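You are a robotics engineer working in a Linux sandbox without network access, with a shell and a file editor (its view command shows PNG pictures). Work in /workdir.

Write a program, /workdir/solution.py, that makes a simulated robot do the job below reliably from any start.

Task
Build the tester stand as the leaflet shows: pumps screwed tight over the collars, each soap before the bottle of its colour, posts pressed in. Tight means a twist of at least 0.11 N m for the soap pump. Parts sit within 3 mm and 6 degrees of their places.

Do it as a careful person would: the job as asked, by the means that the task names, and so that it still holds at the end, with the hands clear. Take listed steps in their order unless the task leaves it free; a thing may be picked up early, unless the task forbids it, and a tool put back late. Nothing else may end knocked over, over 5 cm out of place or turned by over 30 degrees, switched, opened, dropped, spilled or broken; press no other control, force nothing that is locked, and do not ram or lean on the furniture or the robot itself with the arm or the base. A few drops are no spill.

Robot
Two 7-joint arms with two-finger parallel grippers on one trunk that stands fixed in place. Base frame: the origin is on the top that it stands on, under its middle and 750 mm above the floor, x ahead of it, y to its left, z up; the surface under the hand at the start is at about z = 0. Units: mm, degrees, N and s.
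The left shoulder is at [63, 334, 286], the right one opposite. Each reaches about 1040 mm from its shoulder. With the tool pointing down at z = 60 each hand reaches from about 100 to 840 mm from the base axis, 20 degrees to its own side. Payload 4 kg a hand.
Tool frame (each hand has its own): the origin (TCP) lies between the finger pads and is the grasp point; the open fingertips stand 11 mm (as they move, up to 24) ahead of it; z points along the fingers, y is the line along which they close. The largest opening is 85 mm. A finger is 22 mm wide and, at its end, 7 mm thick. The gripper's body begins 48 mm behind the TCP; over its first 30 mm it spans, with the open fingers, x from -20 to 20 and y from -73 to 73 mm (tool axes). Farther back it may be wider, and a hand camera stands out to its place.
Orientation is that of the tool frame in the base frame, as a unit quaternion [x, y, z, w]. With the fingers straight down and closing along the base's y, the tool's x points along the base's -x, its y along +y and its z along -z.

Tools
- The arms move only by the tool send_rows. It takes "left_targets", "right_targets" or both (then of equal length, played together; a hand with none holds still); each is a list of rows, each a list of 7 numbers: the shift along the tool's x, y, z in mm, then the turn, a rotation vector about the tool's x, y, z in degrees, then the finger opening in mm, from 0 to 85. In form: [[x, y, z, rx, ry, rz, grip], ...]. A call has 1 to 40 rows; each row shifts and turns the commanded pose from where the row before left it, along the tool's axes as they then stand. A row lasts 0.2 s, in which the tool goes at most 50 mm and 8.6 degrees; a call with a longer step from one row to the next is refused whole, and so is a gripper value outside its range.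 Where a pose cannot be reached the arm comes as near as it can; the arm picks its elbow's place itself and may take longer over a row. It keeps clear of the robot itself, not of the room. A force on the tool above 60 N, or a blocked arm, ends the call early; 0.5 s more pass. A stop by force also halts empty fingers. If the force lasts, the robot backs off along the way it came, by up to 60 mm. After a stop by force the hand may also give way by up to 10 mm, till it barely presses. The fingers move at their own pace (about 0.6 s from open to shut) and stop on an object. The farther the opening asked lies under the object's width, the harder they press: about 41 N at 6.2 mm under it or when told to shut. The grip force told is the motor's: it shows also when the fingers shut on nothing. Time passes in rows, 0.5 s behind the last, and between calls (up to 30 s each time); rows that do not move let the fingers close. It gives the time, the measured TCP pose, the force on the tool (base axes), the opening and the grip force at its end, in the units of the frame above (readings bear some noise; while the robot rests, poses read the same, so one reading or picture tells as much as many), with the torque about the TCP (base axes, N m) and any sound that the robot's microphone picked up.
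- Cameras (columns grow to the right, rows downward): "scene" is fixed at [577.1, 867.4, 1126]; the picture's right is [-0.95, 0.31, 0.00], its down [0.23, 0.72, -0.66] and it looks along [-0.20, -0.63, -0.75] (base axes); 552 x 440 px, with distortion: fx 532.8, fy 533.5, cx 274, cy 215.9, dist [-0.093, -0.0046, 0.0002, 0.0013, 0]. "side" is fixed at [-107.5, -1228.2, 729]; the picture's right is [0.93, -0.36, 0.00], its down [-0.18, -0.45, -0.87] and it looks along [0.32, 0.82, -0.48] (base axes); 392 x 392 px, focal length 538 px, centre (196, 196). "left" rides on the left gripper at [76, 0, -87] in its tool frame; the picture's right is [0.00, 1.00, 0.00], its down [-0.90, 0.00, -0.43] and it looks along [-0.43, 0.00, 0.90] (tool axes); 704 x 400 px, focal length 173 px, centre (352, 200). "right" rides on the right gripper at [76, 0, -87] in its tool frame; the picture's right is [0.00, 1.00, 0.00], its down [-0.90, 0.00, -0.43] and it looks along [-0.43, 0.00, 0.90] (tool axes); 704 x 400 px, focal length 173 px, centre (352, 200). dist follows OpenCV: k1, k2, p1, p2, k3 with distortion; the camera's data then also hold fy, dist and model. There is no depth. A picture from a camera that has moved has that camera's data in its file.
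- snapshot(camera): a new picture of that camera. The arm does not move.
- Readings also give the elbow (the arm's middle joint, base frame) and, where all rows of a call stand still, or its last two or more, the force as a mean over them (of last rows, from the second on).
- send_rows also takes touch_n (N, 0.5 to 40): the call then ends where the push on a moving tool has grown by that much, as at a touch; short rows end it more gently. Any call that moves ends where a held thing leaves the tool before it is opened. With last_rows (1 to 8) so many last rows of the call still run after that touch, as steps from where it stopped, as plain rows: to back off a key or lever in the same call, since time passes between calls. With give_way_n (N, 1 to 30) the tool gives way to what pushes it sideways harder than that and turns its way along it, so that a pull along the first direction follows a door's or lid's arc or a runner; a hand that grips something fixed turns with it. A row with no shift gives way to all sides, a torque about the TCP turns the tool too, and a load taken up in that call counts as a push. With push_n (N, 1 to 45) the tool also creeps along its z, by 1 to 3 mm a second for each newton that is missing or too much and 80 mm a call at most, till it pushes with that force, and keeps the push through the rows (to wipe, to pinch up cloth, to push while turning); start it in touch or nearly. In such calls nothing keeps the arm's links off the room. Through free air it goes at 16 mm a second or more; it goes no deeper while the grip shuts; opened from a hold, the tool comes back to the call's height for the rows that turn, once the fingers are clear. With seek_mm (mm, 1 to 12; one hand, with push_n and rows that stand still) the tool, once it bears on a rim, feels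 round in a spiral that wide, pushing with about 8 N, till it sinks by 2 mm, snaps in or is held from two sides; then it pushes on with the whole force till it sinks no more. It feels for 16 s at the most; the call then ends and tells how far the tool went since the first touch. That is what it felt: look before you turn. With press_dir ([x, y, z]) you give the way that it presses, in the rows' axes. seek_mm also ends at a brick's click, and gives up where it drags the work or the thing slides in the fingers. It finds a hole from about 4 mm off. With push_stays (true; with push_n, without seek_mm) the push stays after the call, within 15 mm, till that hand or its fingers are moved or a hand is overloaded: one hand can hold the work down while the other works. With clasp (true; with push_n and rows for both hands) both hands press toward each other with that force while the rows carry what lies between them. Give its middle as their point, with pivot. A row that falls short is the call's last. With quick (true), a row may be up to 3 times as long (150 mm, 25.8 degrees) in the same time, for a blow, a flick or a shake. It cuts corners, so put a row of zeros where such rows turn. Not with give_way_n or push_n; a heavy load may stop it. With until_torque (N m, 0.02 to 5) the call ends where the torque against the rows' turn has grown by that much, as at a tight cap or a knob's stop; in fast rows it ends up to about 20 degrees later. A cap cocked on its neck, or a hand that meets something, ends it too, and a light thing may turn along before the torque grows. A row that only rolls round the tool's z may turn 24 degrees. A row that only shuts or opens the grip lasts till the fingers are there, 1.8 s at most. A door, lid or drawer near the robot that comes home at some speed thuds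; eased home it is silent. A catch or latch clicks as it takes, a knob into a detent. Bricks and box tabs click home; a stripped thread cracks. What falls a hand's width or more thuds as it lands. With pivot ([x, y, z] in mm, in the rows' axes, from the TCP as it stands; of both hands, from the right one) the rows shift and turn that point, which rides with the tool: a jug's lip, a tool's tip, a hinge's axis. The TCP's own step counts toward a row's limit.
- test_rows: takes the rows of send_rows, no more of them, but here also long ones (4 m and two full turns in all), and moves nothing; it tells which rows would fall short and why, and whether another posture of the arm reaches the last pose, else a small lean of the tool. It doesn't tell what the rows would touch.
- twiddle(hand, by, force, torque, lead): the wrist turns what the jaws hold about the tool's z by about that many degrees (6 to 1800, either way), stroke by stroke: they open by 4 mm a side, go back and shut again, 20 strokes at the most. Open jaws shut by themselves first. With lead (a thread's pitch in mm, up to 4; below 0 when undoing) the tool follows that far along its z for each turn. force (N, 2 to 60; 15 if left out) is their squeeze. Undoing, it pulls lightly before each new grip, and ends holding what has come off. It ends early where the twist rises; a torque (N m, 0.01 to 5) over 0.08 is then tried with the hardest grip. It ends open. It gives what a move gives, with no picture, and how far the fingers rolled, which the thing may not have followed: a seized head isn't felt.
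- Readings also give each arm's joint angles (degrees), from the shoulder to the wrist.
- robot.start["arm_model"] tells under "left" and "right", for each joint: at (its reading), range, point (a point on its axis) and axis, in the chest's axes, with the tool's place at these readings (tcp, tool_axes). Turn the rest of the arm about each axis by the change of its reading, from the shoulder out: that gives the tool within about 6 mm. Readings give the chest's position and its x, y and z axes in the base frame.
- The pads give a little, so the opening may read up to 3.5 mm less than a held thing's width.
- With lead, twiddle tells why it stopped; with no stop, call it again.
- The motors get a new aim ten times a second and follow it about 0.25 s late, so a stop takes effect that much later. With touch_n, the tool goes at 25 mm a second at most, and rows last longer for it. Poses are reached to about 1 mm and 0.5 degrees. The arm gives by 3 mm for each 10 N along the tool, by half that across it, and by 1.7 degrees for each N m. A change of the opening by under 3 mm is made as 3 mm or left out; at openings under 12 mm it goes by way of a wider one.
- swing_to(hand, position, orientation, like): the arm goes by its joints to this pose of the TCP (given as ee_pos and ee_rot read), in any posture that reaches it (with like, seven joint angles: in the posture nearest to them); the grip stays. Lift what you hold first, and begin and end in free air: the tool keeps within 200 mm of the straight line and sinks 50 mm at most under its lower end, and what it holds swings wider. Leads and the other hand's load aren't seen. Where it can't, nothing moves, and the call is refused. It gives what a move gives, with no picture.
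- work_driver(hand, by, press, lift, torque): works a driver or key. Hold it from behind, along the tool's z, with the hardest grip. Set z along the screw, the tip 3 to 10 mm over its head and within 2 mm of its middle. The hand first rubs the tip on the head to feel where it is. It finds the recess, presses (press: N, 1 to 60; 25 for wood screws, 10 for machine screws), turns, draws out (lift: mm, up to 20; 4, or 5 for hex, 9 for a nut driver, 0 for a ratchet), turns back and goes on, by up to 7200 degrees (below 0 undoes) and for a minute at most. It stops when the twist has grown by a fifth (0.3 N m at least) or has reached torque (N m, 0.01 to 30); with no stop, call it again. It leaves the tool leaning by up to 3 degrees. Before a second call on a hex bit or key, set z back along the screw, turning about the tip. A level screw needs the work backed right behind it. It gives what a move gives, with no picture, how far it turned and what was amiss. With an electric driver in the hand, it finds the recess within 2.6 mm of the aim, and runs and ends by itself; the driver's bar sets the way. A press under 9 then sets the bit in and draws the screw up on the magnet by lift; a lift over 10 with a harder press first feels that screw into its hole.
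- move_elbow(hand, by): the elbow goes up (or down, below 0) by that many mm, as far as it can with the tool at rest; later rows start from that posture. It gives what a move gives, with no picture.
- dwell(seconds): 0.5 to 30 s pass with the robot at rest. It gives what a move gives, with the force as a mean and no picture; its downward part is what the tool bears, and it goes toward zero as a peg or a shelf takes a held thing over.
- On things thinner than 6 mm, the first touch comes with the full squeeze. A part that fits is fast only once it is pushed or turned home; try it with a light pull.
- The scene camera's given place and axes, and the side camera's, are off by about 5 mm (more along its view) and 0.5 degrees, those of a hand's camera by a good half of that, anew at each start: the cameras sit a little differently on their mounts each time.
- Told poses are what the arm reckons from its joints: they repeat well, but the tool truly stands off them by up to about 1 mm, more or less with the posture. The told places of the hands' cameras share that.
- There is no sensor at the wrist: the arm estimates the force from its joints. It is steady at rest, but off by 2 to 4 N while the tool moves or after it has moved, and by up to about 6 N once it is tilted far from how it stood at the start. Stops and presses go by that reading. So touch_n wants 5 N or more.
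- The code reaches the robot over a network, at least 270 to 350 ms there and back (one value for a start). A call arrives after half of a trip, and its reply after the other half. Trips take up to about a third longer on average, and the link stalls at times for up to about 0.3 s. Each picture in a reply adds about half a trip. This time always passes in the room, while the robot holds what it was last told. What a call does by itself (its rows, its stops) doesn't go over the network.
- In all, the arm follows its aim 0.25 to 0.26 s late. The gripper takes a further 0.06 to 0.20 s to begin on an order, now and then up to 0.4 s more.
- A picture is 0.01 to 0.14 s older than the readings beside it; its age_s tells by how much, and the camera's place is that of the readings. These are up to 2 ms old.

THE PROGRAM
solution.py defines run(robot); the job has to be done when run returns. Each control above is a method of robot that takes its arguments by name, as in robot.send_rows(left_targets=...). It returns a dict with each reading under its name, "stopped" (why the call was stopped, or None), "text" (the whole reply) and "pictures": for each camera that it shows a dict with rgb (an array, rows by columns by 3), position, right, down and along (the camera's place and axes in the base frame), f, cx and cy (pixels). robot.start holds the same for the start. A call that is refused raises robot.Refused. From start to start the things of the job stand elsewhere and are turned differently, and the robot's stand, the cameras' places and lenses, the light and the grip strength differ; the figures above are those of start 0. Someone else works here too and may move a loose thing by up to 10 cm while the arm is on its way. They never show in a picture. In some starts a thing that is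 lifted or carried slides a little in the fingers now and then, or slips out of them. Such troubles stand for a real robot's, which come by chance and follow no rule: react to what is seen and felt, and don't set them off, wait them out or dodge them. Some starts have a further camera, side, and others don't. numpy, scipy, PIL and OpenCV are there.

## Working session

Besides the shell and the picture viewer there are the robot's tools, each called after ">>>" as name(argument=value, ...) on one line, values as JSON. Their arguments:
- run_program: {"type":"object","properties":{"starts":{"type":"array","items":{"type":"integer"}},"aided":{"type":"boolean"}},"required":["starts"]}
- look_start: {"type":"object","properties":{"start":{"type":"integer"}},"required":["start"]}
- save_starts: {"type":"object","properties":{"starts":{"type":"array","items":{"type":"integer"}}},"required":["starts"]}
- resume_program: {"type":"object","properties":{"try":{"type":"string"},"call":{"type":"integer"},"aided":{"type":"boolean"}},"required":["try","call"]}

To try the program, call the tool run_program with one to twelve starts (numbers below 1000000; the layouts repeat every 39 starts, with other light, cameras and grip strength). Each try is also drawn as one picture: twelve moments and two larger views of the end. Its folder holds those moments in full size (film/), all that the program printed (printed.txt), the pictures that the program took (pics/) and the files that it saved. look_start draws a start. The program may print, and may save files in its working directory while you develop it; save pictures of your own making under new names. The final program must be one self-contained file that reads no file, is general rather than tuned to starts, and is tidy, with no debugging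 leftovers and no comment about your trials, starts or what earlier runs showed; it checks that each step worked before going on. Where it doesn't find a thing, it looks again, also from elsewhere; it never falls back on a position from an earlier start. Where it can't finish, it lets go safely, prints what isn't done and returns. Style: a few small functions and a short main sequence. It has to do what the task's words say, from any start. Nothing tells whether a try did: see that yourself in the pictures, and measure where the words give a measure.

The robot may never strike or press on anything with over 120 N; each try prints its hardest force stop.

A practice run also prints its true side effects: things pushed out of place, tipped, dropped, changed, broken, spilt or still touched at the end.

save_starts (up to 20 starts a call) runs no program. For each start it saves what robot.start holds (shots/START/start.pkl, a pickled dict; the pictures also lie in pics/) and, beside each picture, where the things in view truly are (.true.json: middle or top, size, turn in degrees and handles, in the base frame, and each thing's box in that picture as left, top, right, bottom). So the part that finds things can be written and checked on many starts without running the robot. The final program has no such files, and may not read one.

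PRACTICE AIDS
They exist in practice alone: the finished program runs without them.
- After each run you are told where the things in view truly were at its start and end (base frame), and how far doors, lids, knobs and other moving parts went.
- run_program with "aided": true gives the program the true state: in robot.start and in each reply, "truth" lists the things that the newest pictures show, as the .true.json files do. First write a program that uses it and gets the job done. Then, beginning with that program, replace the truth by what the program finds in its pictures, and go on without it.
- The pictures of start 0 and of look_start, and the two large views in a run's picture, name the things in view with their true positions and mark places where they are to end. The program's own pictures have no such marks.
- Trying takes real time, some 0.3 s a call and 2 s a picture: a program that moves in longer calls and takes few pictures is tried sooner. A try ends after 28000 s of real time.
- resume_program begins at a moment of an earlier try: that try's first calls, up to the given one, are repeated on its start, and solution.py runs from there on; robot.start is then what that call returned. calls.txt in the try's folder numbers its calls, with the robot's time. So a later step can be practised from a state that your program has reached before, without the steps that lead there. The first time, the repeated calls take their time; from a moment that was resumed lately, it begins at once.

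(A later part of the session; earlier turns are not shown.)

```bash
cd /workdir; cat src/f_plan.py src/a_head.py
```

```text
# ---------------------------------------------------------------- keeping clear

class Relief:
    """On a grid over the table, the tops of the things that stand there and the undersides of those that overhang."""
    CELL, CORNER, SIZE = 1.5, np.array([-450, -1150]), np.array([950, 1500])

    def __init__(self, things):
        self.tall = [thing for thing in things if thing.centre[2] > 120 and thing.radius > 150]
        self.maps = {0: np.full((*self.SIZE, 2), [0, -FAR], "f4")}
        for thing in things:
            for solid in thing.solids:
                self.add(thing.T, solid)

    def cells(self, points):
        return np.clip(((points[..., :2] - self.CORNER) / self.CELL + 0.5).astype(int), 0, self.SIZE - 1)

    def add(self, T, solid):
        cells = self.cells(apply(T, solid.corners))
        window = tuple(slice(low, high + 1) for low, high in zip(cells.min(0), cells.max(0)))
        places = np.dstack(np.mgrid[window]) * self.CELL + self.CORNER - T[:2, 3]
        normals = solid.planes[:, :3] @ T[:3, :3].T + 1e-7
        z = T[2, 3] - (places @ normals[:, :2].T + solid.planes[:, 3]) / normals[:, 2]
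        top, bottom = z[..., normals[:, 2] > 0].min(-1), z[..., normals[:, 2] < 0].max(-1)
        layers = np.where(np.dstack([bottom < 220, bottom >= 220]), np.dstack([top, -bottom]), -FAR)
        self.maps[0][window] = np.maximum(self.maps[0][window], np.where((top > bottom)[..., None], layers, -FAR))

    def gaps(self, points, margins, headroom=0):
        """For each margin, how far each set of points stays above all that is within this margin beside them."""
        cells, z, gaps = self.cells(points) @ [self.SIZE[1], 1], points[..., 2], []
        for margin in margins:
            if margin not in self.maps:
                disc = cv2.getStructuringElement(cv2.MORPH_ELLIPSE, (2 * round(margin / self.CELL) + 1,) * 2)
                self.maps[margin] = cv2.dilate(self.maps[0], disc)
            layers = self.maps[margin].reshape(-1, 2).take(cells, axis=0)
            gaps.append(np.where(z + headroom > -layers[..., 1], -FAR, z - layers[..., 0]).min(-1, initial=FAR))
        return np.array(gaps)

    def elbow_room(self, arm, poses):
        """For a stack of tool poses, how far the arm's links stay from the tall things."""
        _, elbow, wrist = arm.posture(poses)
        links = np.vstack([np.linspace(elbow, wrist, 6), np.linspace(arm.shoulder, elbow, 4)[1:3]])
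        return np.min([thing.distance(links).min(0) for thing in self.tall if thing is not arm.column], axis=0) - 50


def strain(arm, relief, poses, skin):
    """How awkward each tool pose is; infinite where it is out of reach or the hand would meet something."""
    flat = poses.reshape(-1, 4, 4)
    ease = np.minimum(arm.ease(flat), arm.ease(shifted(flat, 70 * UP)))
    lean = 180 - lean_of(flat)
    cost = 2 * ramp(ease, 25, 0) ** 2 + (lean / 45) ** 2 + (arm.posture(flat)[0][:, 6] / 300) ** 2
    cost += 3 * ramp(-arm.side * flat[:, 1, 3], 200, 500) * ramp(flat[:, 0, 3], 450, 200)  # by the other arm's foot
    cost[(ease < 0) | (lean > 92)] = np.inf
    for T in arm.mishaps:
        cost += 1.5 * (norm((flat - T)[:, :2, 3], axis=1) < 40) * (norm((flat - T)[:, :3, :3], axis=(1, 2)) < 0.6)
    within = np.flatnonzero(cost < np.inf)
    for part in np.array_split(within, len(within) // 300 + 1) if len(within) else []:
        near = relief.gaps(apply(flat[part], skin), (1.5, 4.5, 9), 130) < 0.5
        room = relief.elbow_room(arm, flat[part])
        cost[part] += np.where(near[0] | (room < 0), np.inf, 1.5 * near[1] + 0.5 * near[2] + ramp(room, 40, 0))
    return cost.reshape(poses.shape[:-2])


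def route(arm, relief, start, goal, skin, floor, least_ease=-4):
    """Poses from above the start to above the goal, as low as is safe; None where there is no way."""
    a, b = arm.polar(start), arm.polar(goal)
    skin = skin[relief.gaps(apply(start, skin)[:, None], [1.5])[0] > -280]  # what is by a tall thing has to leave it
    for radius in (None, 420, 230):
        stops = [a] + [np.array([p[0], radius, p[2], 0, 0, p[5]]) for p in (a, b) if radius] + [b]
        path = np.vstack([arm.arc(p, q) for p, q in zip(stops, stops[1:])])
        steps = np.abs(np.subtract.outer(*[np.arange(len(path))] * 2))
        for gap in relief.gaps(apply(path, skin), (15, 4.5, 1.5)):
            need = np.maximum(path[:, 2, 3] + np.maximum(25 - gap, 0), floor)
            raised = path.copy()
            raised[:, 2, 3] = (need - 5 * np.maximum(steps - 4, 0)).max(1)
            cramped = (arm.ease(raised) < least_ease) | (relief.elbow_room(arm, raised) < -5)
            cramped[1:] |= np.abs(np.diff(arm.posture(raised)[0], axis=0)).max(1) > 20
            cramped |= relief.gaps(apply(raised, skin), [1.5])[0] < 0
            if not cramped[min(np.argmin(cramped), 8):].any():  # a cramped start may be left
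                return [raised[0], *raised[:-1:4], raised[-1]]
    return None


# ---------------------------------------------------------------- choosing grasps

# The height of the pinch, how far the tips reach past it, the width there, its price, the turn round the thing's
# axis, and the turn round the tool's own.
Grip = namedtuple("Grip", "height depth width price yaw spin", defaults=(0, 0, 0))
GRIPS = {
    "bottle": [Grip(56, 8, 40), Grip(84, 8, 21.6, 2.5), Grip(15, 4, 40, 5)]
    + [Grip(84, 3, 21.6, 5, yaw) for yaw in (-30, -18, 18, 30)],
    "collar": [Grip(5, 3.5, 38), Grip(7, 3.5, 38, 0.7), Grip(8.5, 3.5, 38, 2)],
    "pump": [Grip(11, 6.5, 28.7), Grip(11, 3.5, 28.7, 1.5), Grip(-13, 5, 11.2, 2), Grip(-35, 4, 4.6, 3),
             Grip(-48, 3, 4.6, 3.3), Grip(-64, 4, 4.6, 3.5), Grip(-62, 1.5, 4.6, 4.5),
             Grip(8, -7.5, 17, 3, spin=90), Grip(8, -7.5, 17, 3, spin=-90)],
    "dish": [Grip(10, 5, 55), Grip(14, 4.5, 55, 0.1), Grip(16.5, 4.5, 55, 1)],
    "soap": [Grip(10, 5.5, 39), Grip(18.5, 4.5, 39, 0.1), Grip(20.5, 4.5, 39, 1.5)],
    "holder": [Grip(45, 9, 40)],
    "post": [Grip(125, 10, 16), Grip(120, 2, 16, 3), Grip(120, -1.5, 22, 3, yaw=90)],
    "sign": [Grip(52, 10, 3)],
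}
PERIODS = {"bottle": 90, "post": 180, "sign": 180}  # after how many degrees a thing looks the same; the rest is round
TILTS = np.unique(np.outer([-1, 1], [0, 5, 10, 20, 30, 37, 45, 55, 70, 90, 105, 120]))
ROLLS = (0, -12, 12, -24, 24, -36, 36, -48, 48, -60, 60)
Plan = namedtuple("Plan", "cost arm pick put goal width")
NO_PLAN = Plan(np.inf, *[None] * 5)


def grasps(kind, grip):
    """The tool's poses on a thing, one for each tilt; flat things are held with the pads' lower corner."""
    slides = np.clip(TILTS / 5, -5, 5) * (kind in ("collar", "dish", "soap"))
    return np.array([tool(grip.height * UP, grip.yaw, tilt)
                     @ pose([-slide, 0, grip.depth - fingertip(grip.width)], grip.spin)
                     for tilt, slide in zip(TILTS, slides)])


def turned(kind, T, rolls=(0,)):
    """The poses that are as good as T; of a lying thing, those with its y axis level or, if it is round, so rolled."""
    period = PERIODS.get(kind, 15)
    if lean_of(T) < 25:
        turns = np.arange(0, 360, period)
    elif kind in PERIODS:
        turns = period * round(heading(T[2]) / period) + np.array([0, 180])
    else:
        turns = heading(T[2]) + np.add.outer([0, 180], rolls).ravel()
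    return T @ twist(turns[:, None] * [0, 0, 0, 0, 0, 1])


def openings(kind, width):
    """How far the fingers open to take a thing and to let it go."""
    return width + 10, 54 if kind == "pump" and width > 20 else width + 7


def holds(arm, relief, thing, poses, letting_go, wanted=True):
    """For each of the thing's poses and each grasp that is wanted: the cost of the tool's best turn, and its pose."""
    grips, actual = GRIPS[thing.kind], poses[0] is thing.T
    turns = [turned(thing.kind, T, ROLLS if actual else (0,)) for T in poses]
    turns = np.array([np.resize(stack, (max(map(len, turns)), 4, 4)) for stack in turns])
    costs = np.full((len(poses), len(grips), len(TILTS)), np.inf)
    tools = np.zeros(costs.shape + (4, 4))
    own = Relief([thing]) if actual else None
    wanted = np.broadcast_to(wanted, (1, costs[0].size)).reshape(costs[0].shape)
    for i, grip in enumerate(grips):
        tilts = wanted[i] & (TILTS == 90 if grip.spin else True)
        if not tilts.any():
            continue
        opening = openings(thing.kind, grip.width)[letting_go]
        options = turns[:, None] @ grasps(thing.kind, grip)[tilts, None]
        cost = strain(arm, relief, options, hand_skin(opening, grip.width)) + grip.price / 2
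        if actual:
            within = cost < np.inf
            gaps = own.gaps(apply(options[within], hand_skin(opening, opening)), [0])[0]
            cost[within] += np.where(gaps < 0, np.inf, 0)
            cost += 0.1 * norm(options[..., :3, :3] - arm.T[:3, :3], axis=(-2, -1)) + 2 * np.abs(options[..., 2, 1])
        if letting_go and thing.kind == "pump" and lean_of(poses[0]) < 25:  # the camera is to see tube and bottle
            cost += (1.5 * (TILTS < 0) + (TILTS > 60))[tilts, None]
        costs[:, i, tilts] = cost.min(-1)
        tools[:, i, tilts] = np.take_along_axis(options, cost.argmin(-1)[..., None, None, None], 2)[:, :, 0]
    return costs.reshape(len(poses), -1), tools.reshape(len(poses), -1, 4, 4)


def best_plan(world, thing, goals, onward=0.0, ignored=()):
    """The easiest way to carry the thing to one of the goals; onward is what each of them costs later."""
    best = NO_PLAN
    for arm in sorted(world.arms, key=lambda arm: arm is not world.active):
        relief = world.relief(arm, [thing, *ignored])
        pick_cost, picks = holds(arm, relief, thing, [thing.T], False)
        wanted = pick_cost < min(best.cost, pick_cost.min() + 2 if len(goals) > 1 else np.inf)
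        put_cost, puts = holds(arm, relief, thing, goals, True, wanted)
        cost = pick_cost + put_cost + np.reshape(onward, (-1, 1)) + 0.4 * (arm is not world.active)
        for grasp in np.argsort(cost.min(0))[:8]:
            pick, width = picks[0, grasp], GRIPS[thing.kind][grasp // len(TILTS)].width
            skin = hand_skin(width + 10, width)
            if cost[:, grasp].min() < best.cost and route(arm, relief, arm.T, pick, skin, 0):
                for goal in np.argsort(cost[:, grasp])[:3]:
                    if cost[goal, grasp] < best.cost and route(arm, relief, pick, puts[goal, grasp], skin, 0):
                        best = Plan(cost[goal, grasp], arm, pick, puts[goal, grasp], goals[goal], width)
    return best


def free_poses(world, thing):
    """Poses in which the thing can be left on free spots of the table."""
    if thing.kind == "sign":
        return likely_poses(world, thing, {})
    spots = apply(world.table, np.mgrid[-700:-200:35.0, 90:1120:35.0, 0:1.0].reshape(3, -1).T)
    spots = spots[spots[:, 0] > 80]  # both arms get to what is ahead of the mast
    room = np.min([other.distance(spots + z * UP) for other in world.known([thing]) for z in (8, 60)], axis=0)
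    rests = RESTS.get(thing.kind, []) + FALLEN.get(thing.kind, [])
    lying = [rest for rest in rests if rest[1] == 90 and (thing.kind == "pump" or lean_of(thing.T) > 25)]
    room -= thing.radius if lying else 28
    liking = np.minimum(room, 70) - norm(spots - world.base.centre, axis=1) / 20
    chosen = []
    for i in np.argsort(-liking):
        if room[i] > 15 and len(chosen) < 10 and all(norm(spots[i] - spot) > 100 for spot in chosen):
            chosen.append(spots[i])
    poses = [pose(spot + height * UP, yaw, pitch, roll) @ pose(-thing.middle * UP)
             for height, pitch, roll, *_ in lying for spot in chosen for yaw in range(0, 360, 45)]
    if thing.kind == "pump":
        return poses
    return poses + [pose(spot, yaw) for spot in chosen for yaw in range(0, PERIODS.get(thing.kind, 1), 30)]


def relay_plan(world, thing, goal, ignored=()):
    """The easiest way to set the thing down where it can be taken better."""
    poses, onward = free_poses(world, thing), []
    if not poses or thing.kind == "sign":
        return NO_PLAN
    for arm in world.arms:
        relief = world.relief(arm, [thing])
        put_cost = holds(arm, relief, thing, [goal], True)[0]
        wanted = put_cost < put_cost.min() + 1.2
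        onward.append((holds(arm, relief, thing, poses, False, wanted)[0] + put_cost).min(1))
    return best_plan(world, thing, poses, np.minimum(np.min(onward, axis=0), 15) + 2, ignored)
"""Builds the tester stand of the leaflet with two arms. Units: mm, degrees, N."""
from collections import namedtuple
from contextlib import suppress
from functools import cache

import cv2
import numpy as np
from scipy.ndimage import gaussian_filter1d
from scipy.spatial import ConvexHull
from scipy.spatial.transform import Rotation

HANDS = ("left", "right")
UP = np.array([0.0, 0.0, 1.0])
FAR = 1e4
inv, norm = np.linalg.inv, np.linalg.norm


class Trouble(Exception):
    """A step did not work."""


FAULTS = (Trouble, ValueError, IndexError, cv2.error)  # a picture that shows nothing useful may also upset a fit


# ---------------------------------------------------------------- poses

def pose(position=(0, 0, 0), yaw=0.0, pitch=0.0, roll=0.0):
    """A 4 x 4 pose; it turns about z, then about the new y, then about the new z."""
    T = np.eye(4)
    T[:3, :3] = Rotation.from_euler("ZYZ", [yaw, pitch, roll], degrees=True).as_matrix()
    T[:3, 3] = position
    return T


def shifted(T, shift):
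    T = T.copy()
    T[..., :3, 3] += shift
    return T


def twist(x):
    """The pose for a shift x[:3] and a rotation vector x[3:]."""
    x = np.array(x, float)
    T = np.tile(np.eye(4), x.shape[:-1] + (1, 1))
    T[..., :3, :3] = Rotation.from_rotvec(x[..., 3:], degrees=True).as_matrix()
    T[..., :3, 3] = x[..., :3]
    return T


def apply(T, points):
    """The points moved by a pose, or by each of a stack of poses."""
    return points @ np.swapaxes(T[..., :3, :3], -1, -2) + (T[:3, 3] if T.ndim == 2 else T[:, None, :3, 3])


def heading(v):
    return np.degrees(np.arctan2(v[1], v[0]))


def wrap(angle, period=360.0):
    return (angle + period / 2) % period - period / 2


def spin_of(T):
    """How far a pose is turned about z, apart from its lean."""
    return heading([T[0, 0] + T[1, 1], T[1, 0] - T[0, 1]])


def lean_of(T):
    """How far the z axis of a pose, or of each of a stack, is off the upright."""
    return np.degrees(np.arccos(np.clip(T[..., 2, 2], -1, 1)))
```

```bash
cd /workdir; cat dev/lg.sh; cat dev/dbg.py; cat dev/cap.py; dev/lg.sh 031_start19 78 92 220
```

```text
#!/bin/bash
# lg.sh run from to : log lines between call numbers
awk -v a=$2 -v b=$3 '{n=$1; sub("#","",n); if (n+0>=a && n+0<=b) print}' runs/$1/log.txt | sed -e 's/the force on the tool changed by as much as was asked[^|]*/TOUCH/' -e "s/'press_dir': \[[^]]*\]//" -e 's/ lean 0\.[0-9]\]/]/g' -e "s/{'touch_n': \([0-9]*\)}/T\1/" -e 's/send_ *//' -e 's/ c[0-9]* / /' -e 's/  */ /g' | cut -c1-${4:-170}


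np.set_printoptions(precision=1, suppress=True, linewidth=200)
import time as _time, pickle as _pickle
LOG = open("log.txt", "w")
def brief(x):
    if isinstance(x, np.ndarray) and x.shape == (4, 4):
        return f"[{x[0,3]:.1f} {x[1,3]:.1f} {x[2,3]:.1f} yaw {spin_of(x) if x[2,2]>0.5 else heading(x[:,0] if x[2,2]<-.5 else x[:,2]):.1f} lean {min(lean_of(x),180-lean_of(x)) if abs(x[2,2])>.5 else lean_of(x):.1f}]"
    if isinstance(x, (float, np.floating)):
        return f"{x:.2f}"
    return x
CLOCK = {"t": 0, "n": 0, "pics": 0}
TRUTH, CAP = {}, [1e9]
def true_error(thing):
    names = {"base": "stand base", "dish": "dish", "bottle": "bottle", "collar": "collar", "soap": "round", "holder": "holder", "sign": "sign", "pump": "pump"}
    near = [t for t in TRUTH.get("now") or [] if names.get(thing.kind, "?") in t["name"]]
    if not near or thing.T is None:
        return ""
    centre = apply(thing.T, thing.middle * UP)
    t = min(near, key=lambda t: norm(centre - t["centre"]))
    return f"ERR {centre - t['centre']} tilt {t.get('tilt')}" if thing.kind != "pump" or norm(centre - t["centre"]) < 25 else ""
def note(*a):
    err = true_error(a[1]) if a[0] in ("plan", "sits", "hold") else true_error(WORLD[0].base) if a[0] == "track" else ""
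    print(f"#{CLOCK['n']} t{CLOCK['t']:.0f} c{_time.process_time():.0f}", *map(brief, a[:3]), err, *map(brief, a[3:]), flush=True, file=LOG)
def state():
    w = WORLD[0]
    return dict(n=CLOCK["n"], table=w.table, active=w.active and w.active.hand, truth=TRUTH.get("now"),
                things=[(t.kind, t.T, t.colour, t.placed) for t in w.things],
                arms=[dict(T=a.T, lens=a.lens, rest=a.rest, white=a.white, opening=a.opening, width=float(a.told("width")), hold=a.hold, held=w.things.index(a.held) if a.held else None) for a in w.arms])
_call, _look = Arm.call, Arm.look
class TimeUp(BaseException):
    pass
def _logged(self, control, **k):
    if CLOCK["t"] > CAP[0]:
        raise TimeUp
    try:
        return _call(self, control, **k)
    finally:
        r = self.reading
        CLOCK["n"] += 1; CLOCK["t"] = r["time_s"]
        extra = [l for l in r["text"].splitlines() if not l.startswith(("left_", "right_", "time_s", "chest", "left j", "right j", "truth"))]
        opts = {a: b for a, b in k.items() if "targets" not in a and a not in ("hand", "like", "position", "orientation", "press_dir")}
        q = self.told('joint angles')
        print(f"  {CLOCK['n']} t{CLOCK['t']:.0f} {self.hand[0]} {control[:5]} {opts or ''} {brief(self.T)} w{self.told('width')} F{self.told('wrist_force')} q3 {q[2]:.0f} q7 {q[6]:.0f}", " | ".join(extra)[:300], flush=True, file=LOG)
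def _looked(self):
    view = _look(self)
    CLOCK["n"] += 1; CLOCK["pics"] += 1
    print(f"  {CLOCK['n']} {self.hand[0]} look", file=LOG, flush=True)
    with open("trace.pkl", "ab") as f:
        _pickle.dump(dict(state(), hand=self.hand), f)
    return view
Arm.call, Arm.look = _logged, _looked
WORLD = []
_init = World.__init__
class Spy:
    def __init__(self, robot):
        self._robot = robot
    def __getattr__(self, name):
        return getattr(self._robot, name)
    def snapshot(self, **k):
        r = self._robot.snapshot(**k)
        t = r.get("truth")
        TRUTH["now"] = t.get("things") if isinstance(t, dict) else t
        return r
def _winit(self, robot):
    WORLD[:] = [self]; _init(self, Spy(robot))
World.__init__ = _winit
_build, _run = build, run
def build(world, steps):
    _pickle.dump(state(), open("world.pkl", "wb"))
    _build(world, steps)
def run(robot):
    try:
        _run(robot)
    except TimeUp:
        print("time up")
    print(CLOCK, round(_time.process_time()))
CAP[0] = 3600
 78 t235 r {'push_n': 10} [428.4 -38.2 82.6 yaw 1.0 lean 9.8] w40.0 F[-0.6 -1.6 7.6] q3 28 q7 -12 
#78 t235 short -0.10 -0.10 [ 0.3 -0.2]
 79 t237 r [428.4 -38.3 82.6 yaw 1.0 lean 9.8] w47.2 F[ 1.1 -0.4 1.3] q3 28 q7 -12 
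 80 t239 r [427.8 -38.0 139.6 yaw 1.0 lean 9.8] w47.2 F[ 0.6 -0.2 -0.9] q3 29 q7 -15 
 81 r look
#81 t239 track 0.88 [ 0.2 -0.1] ERR [-0.4 1.5 -0. ] tilt 0 -0.01
#81 t239 sits teal bottle 0.75 ERR [-0.4 1.2 -1.4] tilt 0 0.34 1.53 0.38 [-0.4 0.7 -1.4]
#81 t239 STEP collar at [-106, 19] [218.8 54.6 0.0 yaw -15.1] [0.1 0.4 0.1] inf None
 82 t246 r [219.8 55.2 153.9 yaw -0.2 lean 4.9] w85.3 F[ 1.9 -1.9 -0.2] q3 29 q7 -46 
 83 r look
#83 t246 find collar 0.98 [220.4 54.4 0.0 yaw -14.9] moved 1.63 2
#83 t246 plan collar [220.4 54.4 0.0 yaw -14.8] ERR [0.4 1.4 0. ] tilt 0 0.06 right [221.1 54.4 24.1 yaw 0.2 lean 5.0] [425.6 106.2 106.1 yaw 45.8 lean 5.0] 38
 84 t250 r [220.9 53.3 108.5 yaw 0.2 lean 5.2] w85.3 F[-0.5 -0.9 1.7] q3 28 q7 -41 
 85 r look
#85 t250 find collar 0.95 [220.5 54.5 0.0 yaw -15.0] moved 0.16 2
#85 t250 plan collar [220.4 54.5 0.0 yaw -15.1] ERR [0.4 1.5 0. ] tilt 0 0.06 right [221.1 54.5 24.1 yaw -0.1 lean 5.0] [425.6 106.2 106.1 yaw 45.8 lean 5.0] 38
 86 t253 r [220.9 53.3 108.6 yaw 0.2 lean 5.2] w48.2 F[-0.5 -0.9 1.8] q3 28 q7 -41 
 87 t258 r T8 [220.9 54.7 23.6 yaw 0.2 lean 5.2] w48.2 F[ 1.1 -1.1 0.6] q3 21 q7 -35 
 88 t259 r [221.2 54.6 25.0 yaw -0.5 lean 4.9] w0.0 F[ 1.6 -1. 2.6] q3 22 q7 -35 
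#88 t259 TROUBLE collar at [-106, 19] the fingers did not get hold of the collar 
 89 t261 r [221.2 55.4 25.4 yaw 0.2 lean 4.8] w7.9 F[0.7 0.6 2.6] q3 21 q7 -35 
 90 t263 r [221.5 54.6 84.5 yaw 0.1 lean 4.9] w7.9 F[ 0.3 -0.3 -1.2] q3 27 q7 -39 
#90 t263 STEP collar at [-106, 19] [225.5 184.0 0.0 yaw 11.8] [0.1 0.4 0.1] inf None
 91 t270 r [225.7 184.5 152.3 yaw 11.7] w85.3 F[ 1.7 -2.1 0.6] q3 28 q7 -45 
 92 r look
#92 t270 find collar 0.94 [226.6 184.4 0.0 yaw 12.1] moved 1.16 2
#92 t270 plan collar [226.6 184.4 0.0 yaw 12.3] ERR [-0.4 1.4 0. ] tilt 0 0.04 right [226.6 184.4 24.1 yaw 12.3] [425.1 105.7 106.1 yaw 45.8] 38
```

```bash
cd /workdir; cat src/b_view.py src/c_things.py src/d_fit.py src/d_search.py
```

```text
# ---------------------------------------------------------------- pictures

def log_colour(rgb, blur):
    """Per pixel log(G / R), log(G / B) and log(G)."""
    L = np.log(cv2.GaussianBlur(rgb.astype("f4"), (0, 0), blur) + 4)
    return np.dstack([L[..., 1] - L[..., 0], L[..., 1] - L[..., 2], L[..., 1]])


def settle(colours, centre, radius):
    """The mode of the colours next to a guess of its hue."""
    for _ in range(5):
        near = colours[norm(colours[:, :2] - centre[:2], axis=1) < radius]
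        if len(near) < 60:
            break
        centre = np.median(near, axis=0)
    return centre


def table_colour(rgb, known=None):
    """The green of the table, which serves as the white card of each picture."""
    colours = log_colour(rgb, 1.2)[::3, ::3].reshape(-1, 3)
    colours = colours[colours[:, 2] > 3.9]
    if known is None:
        grey = settle(colours, np.array([-0.02, 0.04, 5.0]), 0.07)
        known = grey + [0.16, 0.045, 0.0]
    return settle(colours, known, 0.05)


HUES = {  # hue, its tolerance, least saturation
    "wood": (113, 16, 0.22), "yellow": (101, 11, 0.3), "red": (178, 14, 0.3), "pink": (-161, 17, 0.13),
    "teal": (-1, 16, 0.3), "blue": (-48, 20, 0.25), "purple": (-105, 20, 0.2), "green": (76, 14, 0.25),
    "orange": (120, 14, 0.4),
}


def ramp(x, low, high):
    return np.clip((x - low) / (high - low), 0, 1)


class View:
    """A picture with its camera; colours are told relative to the table's."""

    def __init__(self, data, table):
        self.rgb, self.table = data["rgb"], table
        self.scale = np.array([data["f"], data.get("fy", data["f"])])
        self.centre = np.array([data["cx"], data["cy"]]) - 0.5
        self.dist = data.get("dist")
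        self.told = np.eye(4)
        self.told[:3] = np.array([data[k] for k in ("right", "down", "along", "position")]).T
        self.T = self.told
        self.colour = log_colour(self.rgb, 0.7) - table.astype("f4")
        self.shade = self.rgb.astype("f4") / np.float32(np.exp(table[2]))
        self.rim = np.pad(np.zeros(np.array(self.rgb.shape[:2]) - 8, "f4"), 4, constant_values=FAR)
        self.blind = self.rim
        self.maps = {}

    def project(self, points):
        """Pixels and depths of points."""
        p = (points - self.T[:3, 3]) @ self.T[:3, :3]
        xy = p[..., :2] / np.maximum(p[..., 2:], 1.0)
        if self.dist is not None:
            r = np.minimum((xy ** 2).sum(-1, keepdims=True), 1.0)
            xy = xy * (1 + self.dist[0] * r + self.dist[1] * r * r)
        return xy * self.scale + self.centre, p[..., 2]

    def paint(self, image, corners, value):
        """Fills what a convex body covers in the picture."""
        depth = (corners - self.T[:3, 3]) @ self.T[:3, 2] - 10
        front, back = corners[depth > 0, None], corners[depth <= 0]
        if len(front):
            share = depth[depth > 0, None] / (depth[depth > 0, None] - depth[depth <= 0])
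            cut = (front + share[..., None] * (back - front)).reshape(-1, 3)
            uv = self.project(np.vstack([front[:, 0], cut]))[0]
            cv2.fillConvexPoly(image, cv2.convexHull(np.int32(uv * 8)), float(value), shift=3)

    def mask_hand(self, opening):
        image = self.rim.copy()
        for solid in gripper(opening)[:10]:
            self.paint(image, apply(self.tool, solid.corners), FAR)
        self.blind = cv2.dilate(image, np.ones((5, 5)))

    def cover(self, things):
        """Per pixel, the height below which one of the things, or the gripper, may hide a point."""
        image = np.full(self.blind.shape, -FAR, "f4")
        bodies = [apply(thing.T, solid.corners) for thing in things for solid in thing.solids]
        for top, i in sorted((body[:, 2].max(), i) for i, body in enumerate(bodies)):
            self.paint(image, bodies[i], top)
        return np.where(self.blind > 0, self.blind, cv2.dilate(image, np.ones((3, 3))))

    def likeness(self, colour):
        """Per pixel, from 0 to 1, how well it has this colour."""
        if colour not in self.maps:
            a, b, light = self.colour[..., 0] + 0.14, self.colour[..., 1] + 0.05, self.colour[..., 2]
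            saturation = np.hypot(a, b)
            if colour in HUES:
                hue, tolerance, least = HUES[colour]
                off = np.abs(wrap(np.degrees(np.arctan2(b, a)) - hue))
                like = ramp(off, 1.3 * tolerance, 0.7 * tolerance) * ramp(saturation, 0.7 * least, 1.1 * least)
                like *= ramp(light, -2.0, -1.6)
            elif colour == "white":
                like = ramp(a, 0.1, 0.05) * ramp(saturation, 0.16, 0.11) * ramp(light, -0.9, -0.5)
            elif colour == "steel":
                like = ramp(a, 0.1, 0.05) * ramp(saturation, 0.2, 0.13)
            elif colour == "paper":
                like = ramp(a, 0.1, 0.05)
            elif colour == "dark":
                like = ramp(light, -0.15, -0.35)
            elif colour == "black":
                like = ramp(light, -0.7, -1.0) * ramp(saturation, 0.45, 0.33)
            else:
                like = ramp(light, -0.3, -0.6) * ramp(b, -0.15, -0.08) * ramp(saturation, 0.5, 0.4)
            self.maps[colour] = like.astype("f4")
        return self.maps[colour]

    def table_mask(self):
        c = cv2.GaussianBlur(self.colour, (0, 0), 1.0)
        mask = (np.hypot(c[..., 0], c[..., 1]) < 0.065) & (c[..., 2] > -1.0)
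        return mask.astype("u1")


def read(image, uv, blend=cv2.INTER_LINEAR):
    """The image's values at a 2-d array of pixel places."""
    return cv2.remap(image, uv.astype("f4"), None, blend, borderMode=cv2.BORDER_REPLICATE)


def find_table(views):
    """The table's frame: the origin in its right corner at the wall, x into the wall."""
    grid = np.dstack([*np.mgrid[-600:1200:5.0, -1200:1200:5.0], np.zeros((360, 480))])
    seen = np.zeros(grid.shape[:2], "u1")
    for view in views:
        mask = cv2.morphologyEx(view.table_mask(), cv2.MORPH_OPEN, np.ones((5, 5)))
        seen |= read(mask * (view.blind == 0), view.project(grid)[0])
    _, labels, stats, _ = cv2.connectedComponentsWithStats(cv2.dilate(seen, np.ones((5, 5))))
    points = grid[(seen > 0) & (stats[labels, 4] > 1500)]

    def limits(yaw):
        return np.percentile(apply(pose(yaw=-yaw), points[::3]), [0.1, 99.9], axis=0)

    yaw = min(np.arange(-80, 80, 0.5), key=lambda a: np.ptp(limits(a)[:, 0]))
    low, high = limits(yaw)
    return pose(yaw=yaw) @ pose([high[0], low[1], 0])


# ---------------------------------------------------------------- shapes

def circle(radius, z, x=0.0, y=0.0, n=32):
    a = np.linspace(0, 2 * np.pi, n, endpoint=False)
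    return np.c_[x + radius * np.cos(a), y + radius * np.sin(a), np.full(n, z)]


def rectangle(half_x, half_y, z, x=0.0, y=0.0):
    return np.array([[1, 1, 0], [-1, 1, 0], [-1, -1, 0], [1, -1, 0]]) * [half_x, half_y, 0] + [x, y, z]


def spread(a, b, spacing):
    """Arrays from a to b, both included, whose points lie at most that far apart."""
    return np.linspace(a, b, int(np.max(norm(b - a, axis=-1)) / spacing) + 2)


class Solid:
    """A convex body between a lower and an upper rim; bevel breaks its edges."""

    def __init__(self, low, high, bevel=0.0):
        self.rims = np.array([low, high])
        self.centre = self.rims.mean((0, 1))
        cuts = 1 - np.eye(3) if len(low) == 4 else np.array([[0, 0, 1], [1, 1, 0]])
        self.corners = np.unique(np.vstack([self.inset(bevel * cut) for cut in cuts]).reshape(-1, 3), axis=0)
        self.planes = np.unique(ConvexHull(self.corners).equations.round(5), axis=0)

    def inset(self, cut):
        middle = np.concatenate([self.rims.mean(1, keepdims=True)[..., :2], np.full((2, 1, 1), self.centre[2])], -1)
        half = np.abs(self.rims - middle).max(1, keepdims=True)
        return middle + (self.rims - middle) * np.maximum(half - cut, 0.3) / half

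    def skin(self, cut, spacing):
        """Points on the sides, which are first drawn in by cut."""
        rims = self.inset(cut)[:, ::1 if self.rims.shape[1] == 4 else 4]
        sides = [spread(rims[:, k - 1], rims[:, k], spacing)[1:] for k in range(rims.shape[1])]
        return spread(*np.vstack(sides).swapaxes(0, 1), spacing).reshape(-1, 3)

    def distance(self, points):
        return (points @ self.planes[:, :3].T + self.planes[:, 3]).max(-1)


def box(z0, z1, half_x, half_y, x=0.0, y=0.0, bevel=0.0):
    return Solid(rectangle(half_x, half_y, z0, x, y), rectangle(half_x, half_y, z1, x, y), bevel)


def cylinder(z0, z1, radius, bevel=0.0):
    return Solid(circle(radius, z0), circle(radius, z1), bevel)


SHAPES = {
    "base": [box(0, 20, 155, 102), box(0, 36, 155, 58.5, y=43.5)],
    "bottle": [box(0, 70, 20, 20, bevel=2), cylinder(70, 92, 10.8)],
    "collar": [cylinder(0, 10, 19, 0.5)],
    "pump": [cylinder(0, 17, 14.4, 0.7), cylinder(17, 30, 4.2), cylinder(30, 40.5, 10, 0.8),
             box(32, 37, 7.5, 3.3, x=16), cylinder(-18.5, 0, 5.6, 0.8), cylinder(-71.5, -18, 2.3)],
    "dish": [cylinder(0, 18, 27.6, 1)],
    "soap": [cylinder(0, 22, 19.5, 2.5)],
    "holder": [cylinder(57, 61, 20), cylinder(61, 74, 13)],
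    "post": [box(90, 140, 11, 8), box(0, 90, 11, 8)],
    "sign": [box(0, 62, 125, 1.5)],
    "foot": [box(0, 5, 40, 20), box(0, 24, 40, 8)],
    "rack": [box(80, 86, 132, 22), box(0, 4, 132, 28), box(0, 86, 2, 22, x=130), box(0, 86, 2, 22, x=-130)],
    "leaflet": [box(0, 3, 100, 210), Solid(rectangle(100, 210, 3), rectangle(2, 210, 264, x=46))],
    "wall": [box(0, 1200, 150, 1400, x=150, y=800)],
    "carton": [box(0, 52, 37.5, 15)],
    "flag": [box(0, 24, 8, 11), box(24, 64, 1.5, 4), box(64, 104, 1.5, 19)],
    "column": [cylinder(0, 230, 48), cylinder(230, 650, 60)],
    "arm": [box(320, 800, 290, 75, x=220)],
    "mast": [cylinder(0, 55, 52), box(55, 102, 95, 34, x=-38),
             Solid(rectangle(25, 18, 100, x=-15), rectangle(30, 18, 900, x=-125))],
    "pads": [box(-25.8, 9.5, 10.25, 3.5, y=y) for y in (-46.3, 46.3)],
}
COLOURS = {"base": "wood", "collar": "red", "pump": "white", "dish": "white", "holder": "steel", "post": "black",
           "sign": "slate", "foot": "blue", "rack": "blue", "leaflet": "paper", "flag": "yellow", "pads": "dark"}
RIMS = {
    "base": [rectangle(20.7, 20.7, 34.4, x, 19) for x in (-106, -34, 38)]
    + [rectangle(11.4, 8.4, 34.4, x, 79) for x in (-100, 100)]
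    + [circle(20.7, 34.6, 112, 19), rectangle(32.8, 19.8, 20.2, 113, -61)],
    "bottle": [circle(8.2, 92)],
    "collar": [circle(11.9, 10)],
}


class Thing:
    """A thing with its pose T, which is None while it isn't found."""

    def __init__(self, kind, T=None, colour=None):
        self.kind, self.T, self.colour, self.solids = kind, T, colour or COLOURS.get(kind), SHAPES[kind]
        self.placed, self.last, self.detours = False, None, 0
        corners = np.vstack([solid.corners for solid in self.solids])
        self.middle = (corners.min(0) + corners.max(0)) / 2
        self.radius = norm(corners - self.middle, axis=1).max()
        spacing, gap = max(14, self.radius / 5), max(6, self.radius / 20)
        seen = self.solids[:1] if kind == "leaflet" else self.solids
        self.inner = np.vstack([solid.skin(gap / 2, spacing) for solid in seen])
        outer = np.vstack([solid.skin([-gap, -gap, 2], spacing * 1.3) for solid in seen])
        self.outer = outer[np.min([solid.distance(outer) for solid in self.solids], axis=0) > gap / 2]
        self.skin = np.vstack([solid.skin(0, spacing) for solid in self.solids])
        if kind == "holder":  # its body is a mirror, which pictures hardly show
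            self.skin = np.vstack([self.skin, circle(20, 0, n=8)])

    def __repr__(self):
        return self.kind if self.kind in COLOURS else f"{self.colour} {self.kind}"

    @property
    def centre(self):
        return apply(self.T, self.middle)

    def distance(self, points):
        local = apply(inv(self.T), points)
        return np.min([solid.distance(local) for solid in self.solids], axis=0)


def fingertip(opening):
    """How far the fingertips stand ahead of the TCP."""
    return 24.3 - 57.15 * (1 - np.cos(np.arcsin((opening / 2 - 5) / 57.15)))


@cache
def gripper(opening):
    """The hand's solids in the tool frame: eight for the fingers, two for the palm, then what stands farther back."""
    half, tip, knee = opening / 2, fingertip(opening), -60 - 0.3 * opening

    def face(z, inner, outer, half_x):
        return rectangle(half_x, (outer - inner) / 2, z, 0, (outer + inner) / 2)

    faces = [face(tip, half, half + 7.3, 11), face(tip - 36, half, half + 17, 11.5),
             face(tip - 46, half - 1, half + 33, 16), face(knee, 8, 66 + 0.12 * opening, 20), face(-98, 0, 70, 20)]
    fingers = [Solid(a * [1, side, 1], b * [1, side, 1]) for a, b in zip(faces, faces[1:]) for side in (1, -1)]
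    return fingers + [Solid(rectangle(20, 19, -48), rectangle(30, 43, -85)), cylinder(-150, -90, 40),
                      box(-128, -81, 14, 19, x=-43), Solid(rectangle(18, 20, -87, 79), rectangle(30, 20, -125, 68)),
                      box(-170, -128, 22, 48, x=60), cylinder(-350, -150, 46)]


@cache
def hand_skin(opening, width):
    """Points on the hand, with its fingertips both at the opening and nearly closed on the width."""
    solids = gripper(opening)
    tips = [solid.skin(0, 6) for solid in solids[:2] + gripper(min(width + 4, opening))[:2]]
    fronts = [solid.inset([cut, cut, 0]).reshape(-1, 3)[::3] for solid in solids[8:13] for cut in (8, 16)]
    return np.vstack(tips + fronts + [solid.skin(0, 14 if i < 13 else 30) for i, solid in enumerate(solids) if i > 1])


# ---------------------------------------------------------------- fitting shapes to edges

def along_loop(view, T, loop):
    """Points every few pixels along a closed line, with its outward normals in the picture."""
    uv, depth = view.project(apply(T, loop))
    if depth.min() < 15:
        return np.zeros((0, 3)), np.zeros((0, 2))
    step = np.roll(uv, -1, 0) - uv
    length = norm(step, axis=1) + 1e-9
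    turn = np.sign((uv[:, 0] * step[:, 1] - uv[:, 1] * step[:, 0]).sum())
    ends = np.cumsum(length)
    at = np.arange(0.7, ends[-1], np.clip(ends[-1] / 70, 2.0, 7.0))
    i = np.searchsorted(ends, at)
    rest = ((ends[i] - at) / length[i])[:, None]
    points = rest * loop[i] + (1 - rest) * np.roll(loop, -1, 0)[i]
    return points, turn * step[i, ::-1] * [1, -1] / length[i, None]


def outline(thing, view, cover):
    """The visible silhouette and rims: points in the thing's frame, normals, and which are rims."""
    shape = np.zeros(cover.shape, "u1")
    lines = []
    for solid in thing.solids:
        corners = apply(thing.T, solid.corners)
        view.paint(shape, corners, 1)
        hull = cv2.convexHull(view.project(corners)[0].astype("f4"), returnPoints=False)[:, 0]
        lines.append((*along_loop(view, thing.T, solid.corners[hull]), False))
    eye = apply(inv(thing.T), view.T[:3, 3])
    lines += [(*along_loop(view, thing.T, rim), True) for rim in RIMS.get(thing.kind, []) if eye[2] > rim[0, 2] + 20]
    points = np.vstack([line[0] for line in lines] + [np.zeros((1, 3))])
    normals = np.vstack([line[1] for line in lines] + [np.zeros((1, 2))])
    rim = np.concatenate([np.full(len(line[0]), line[2]) for line in lines] + [[False]])
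    world = apply(thing.T, points)
    uv = view.project(world)[0][None]
    keep = normals.any(1) & (rim | (read(shape, uv + 2 * normals)[0] == 0))
    keep &= read(cover, uv, cv2.INTER_NEAREST)[0] < world[:, 2] + 1
    return points[keep], normals[keep], rim[keep]


def find_edges(thing, view, cover, reach):
    """The outline's points and normals, and for each the pixel and strength of the edge next to it."""
    points, normals, rim = outline(thing, view, cover)
    if len(points) < 4:
        return points[:0], normals[:0], normals[:0], np.zeros(0)
    uv = view.project(apply(thing.T, points))[0]
    s = np.arange(-reach - 3, reach + 3.1, 0.5)
    lines = uv[:, None] + s[:, None] * normals[:, None]
    side = (normals[:, ::-1] * [1, -1])[:, None]
    profile = sum(read(view.shade, lines + k * side) for k in (-0.8, 0, 0.8)) / 3
    slope = gaussian_filter1d(profile, 1.5, axis=1, order=1)
    own = read(view.likeness(thing.colour), lines)
    leaves = np.clip(np.roll(own, 4, 1) - np.roll(own, -4, 1), 0, 1)
    strength = norm(slope, axis=2)
    fitting = np.where(rim[:, None], slope.sum(2) > 0, leaves)
    peak = (strength >= np.roll(strength, 1, 1)) & (strength > np.roll(strength, -1, 1)) & (np.abs(s) <= reach)
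    score = peak * np.sqrt(strength) * (0.05 + fitting) * np.exp(-0.5 * (s / reach) ** 2)
    row, best = np.arange(len(uv)), score.argmax(1).clip(1, len(s) - 2)
    a, b, c = (strength[row, best + k] for k in (-1, 0, 1))
    offset = s[best] + 0.25 * np.clip((c - a) / (2 * b - a - c + 1e-9), -1, 1)
    weight = np.minimum(b / 0.025, 1) * np.minimum(0.1 + 2 * fitting[row, best], 1) * (score[row, best] > 0)
    return points, normals, uv + offset[:, None] * normals, weight


def align(sights, place, sigma, reaches):
    """Finds the values x for place(x) at which the (thing, view, cover) sights show their edges best.

    sigma tells how far each value may be off. Returns the share of the outline that was matched.
    """
    sigma = np.array(sigma, float)
    x = np.zeros(len(sigma))
    for reach in reaches:
        place(x * sigma)
        edges = [(t, v, *find_edges(t, v, cover, reach)) for t, v, cover in sights]
        weight = np.concatenate([e[5] for e in edges] + [[]])
        if len(weight) < 10:
            return 0.0

        def miss(y):
            place(y * sigma)
            return np.concatenate([((v.project(apply(t.T, points))[0] - found) * normals).sum(1)
                                   for t, v, points, normals, found, _ in edges])

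        start = miss(x)
        J = np.array([(miss(x + 1e-3 * e) - start) / 1e-3 if wide else 0 * start
                      for e, wide in zip(np.eye(len(x)), sigma)]).T
        step, left = 0 * x, start
        for tolerance in np.geomspace(reach, max(reach / 5, 0.5), 6):
            w = weight / (1 + (left / tolerance) ** 2) ** 2
            step = -np.linalg.solve(J.T @ (J * w[:, None]) + np.eye(len(x)), J.T @ (w * start) + x)
            left = start + J @ step
        x = x + step
    place(x * sigma)
    return float(np.mean(weight * (np.abs(left) < 1.0)))


def refine(thing, covers, sigma, reaches=(6, 4, 2, 2), frame=None):
    """Moves the thing onto its edges; sigma is for shifts and turns in the given frame."""
    frame = pose(thing.centre) if frame is None else frame
    local = inv(frame) @ thing.T

    def place(x):
        thing.T = frame @ twist(x) @ local

    return align([(thing, view, cover) for view, cover in covers.items()], place, sigma, reaches)


# ---------------------------------------------------------------- searching for things

RANDOM = np.random.default_rng(0)


def support(points, colour, covers):
    """For a 2-d array of points, the share of the views that show the colour there."""
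    votes, total = 0.0, 0.03
    for view, cover in covers.items():
        uv, depth = view.project(points)
        weight = 9e4 / ((points - view.T[:3, 3]) ** 2).sum(-1)
        weight *= (depth > 20) & (read(cover, uv, cv2.INTER_NEAREST) < points[..., 2] + 1)
        votes, total = votes + weight * read(view.likeness(colour), uv), total + weight
    return votes / total


def contrast(thing, poses, covers):
    """For a stack of poses, how much more the thing's colour shows inside it than around it."""
    shares = support(apply(poses, np.vstack([thing.inner, thing.outer])), thing.colour, covers)
    return shares[:, :len(thing.inner)].mean(1) - 0.8 * shares[:, len(thing.inner):].mean(1)


def peaks(thing, covers, area, height, count):
    """The places at this height in the area (a grid of 4 mm) where the thing's colour stands out most."""
    field = support(area + height * UP, thing.colour, covers).astype("f4")
    width = np.clip(np.ptp(thing.solids[0].corners, axis=0)[:2].mean() / 2, 12, 100) / 4
    blob = cv2.GaussianBlur(field, (0, 0), 0.6 * width) - 0.9 * cv2.GaussianBlur(field, (0, 0), 1.8 * width)
    top = (blob == cv2.dilate(blob, np.ones((9, 9)))) & (blob > max(0.03, 0.35 * blob.max()))
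    return (area + height * UP)[top][np.argsort(-blob[top])[:count]]


def climb(thing, covers, rest, free):
    """Tries poses about a first guess, ever closer to the best ones.

    free tells how far they may differ in x, y, z, in the turn about the thing's own axis, in pitch and in yaw.
    """
    pivot = pose(apply(rest, thing.solids[0].centre), heading(rest[:3, 1]) - 90)
    x = RANDOM.uniform(-1, 1, (160, 6)) * free
    for share in np.geomspace(0.6, 0.05, 8):
        moves = twist(x * [0, 0, 0, 0, 0, 1]) @ twist(x * [1, 1, 1, 0, 1, 0])
        poses = pivot @ moves @ inv(pivot) @ rest @ twist(x[:, 3:4] * [0, 0, 0, 0, 0, 1])
        score = contrast(thing, poses, covers)
        x = np.tile(x[np.argsort(-score)[:5]], (10, 1))
        x[5:] += RANDOM.normal(size=(45, 6)) * RANDOM.integers(2, size=(45, 6)) * np.minimum(free, 70) * share
    return poses[score.argmax()], score.max()


def nearest(covers, point, count=5):
    """Of the views that have the point in sight, the nearest ones."""
    def order(view):
        uv, depth = view.project(point[None, None])
        hidden = depth[0, 0] < 20 or read(covers[view], uv)[0, 0] > point[2] + 1
        return norm(view.T[:3, 3] - point) + 500 * hidden
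    return {view: covers[view] for view in sorted(covers, key=order)[:count]}


RESTS = {  # how things may rest: the height of their origin, their pitch and roll, and how free height and pitch are
    "pump": [(14.4, 90, 0, 2, 8), (45, 60, 0, 25, 25), (86, 0, 0, 2, 8)],
    "post": [(4, 0, 0, 0, 0)], "sign": [(5, 0, 0, 0, 0)],
}
FALLEN = {  # how they may also rest after a fall
    "bottle": [(20, 90, 0, 4, 8)], "holder": [(20, 90, 0, 4, 8)], "soap": [(19.5, 90, 0, 2, 4)],
    "post": [(11, 90, 0, 4, 6), (8, 90, 90, 4, 6)], "collar": [(5, 0, 0, 5, 25)], "dish": [(6, 0, 0, 6, 25)],
}


def stands(T):
    """Whether a pose is upright on the table, or in a rack on it."""
    return T[2, 2] > 0.9999 and T[2, 3] < 5.5


def guesses(thing, covers, area, count=8):
    """Rough poses for the thing in the area."""
    found, slack = [], min(4 + thing.radius ** 2 / 500, 45)
    rests = RESTS.get(thing.kind, [(0, 0, 0, 0, 0)]) + FALLEN.get(thing.kind, []) * (thing.last is not None)
    for height, pitch, roll, rise, lean in rests:
        rest = pose(height * UP, 0, pitch, roll)
        anchor = apply(rest, thing.solids[0].centre)
        for point in peaks(thing, covers, area, anchor[2], count):
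            uneven = point[2] > anchor[2] + 1
            free = [slack, slack, rise + 8 * uneven, 180 * (thing.kind == "pump"), lean + 15 * uneven, 180]
            found.append(climb(thing, nearest(covers, point), shifted(rest, point - anchor), free))
    found.sort(key=lambda f: -f[1])
    return [T for T, score in found[:count] if score > 0.5 * found[0][1]]


def judge(thing, T, covers):
    """Fits the thing from a rough pose; gives the merit of the fit, from 0 to 1, and the pose."""
    thing = Thing(thing.kind, T, thing.colour)
    near, free = nearest(covers, thing.centre), not stands(T)
    match = refine(thing, near, [4, 4, 4 * free, 5 * free, 5 * free, 6], (8, 5, 3, 2, 2))
    share = 0.45 if thing.kind == "post" and free else 1  # the rack leaves no more than this of a post in sight
    return share * match * max(contrast(thing, thing.T[None], near)[0], 0), thing.T
```

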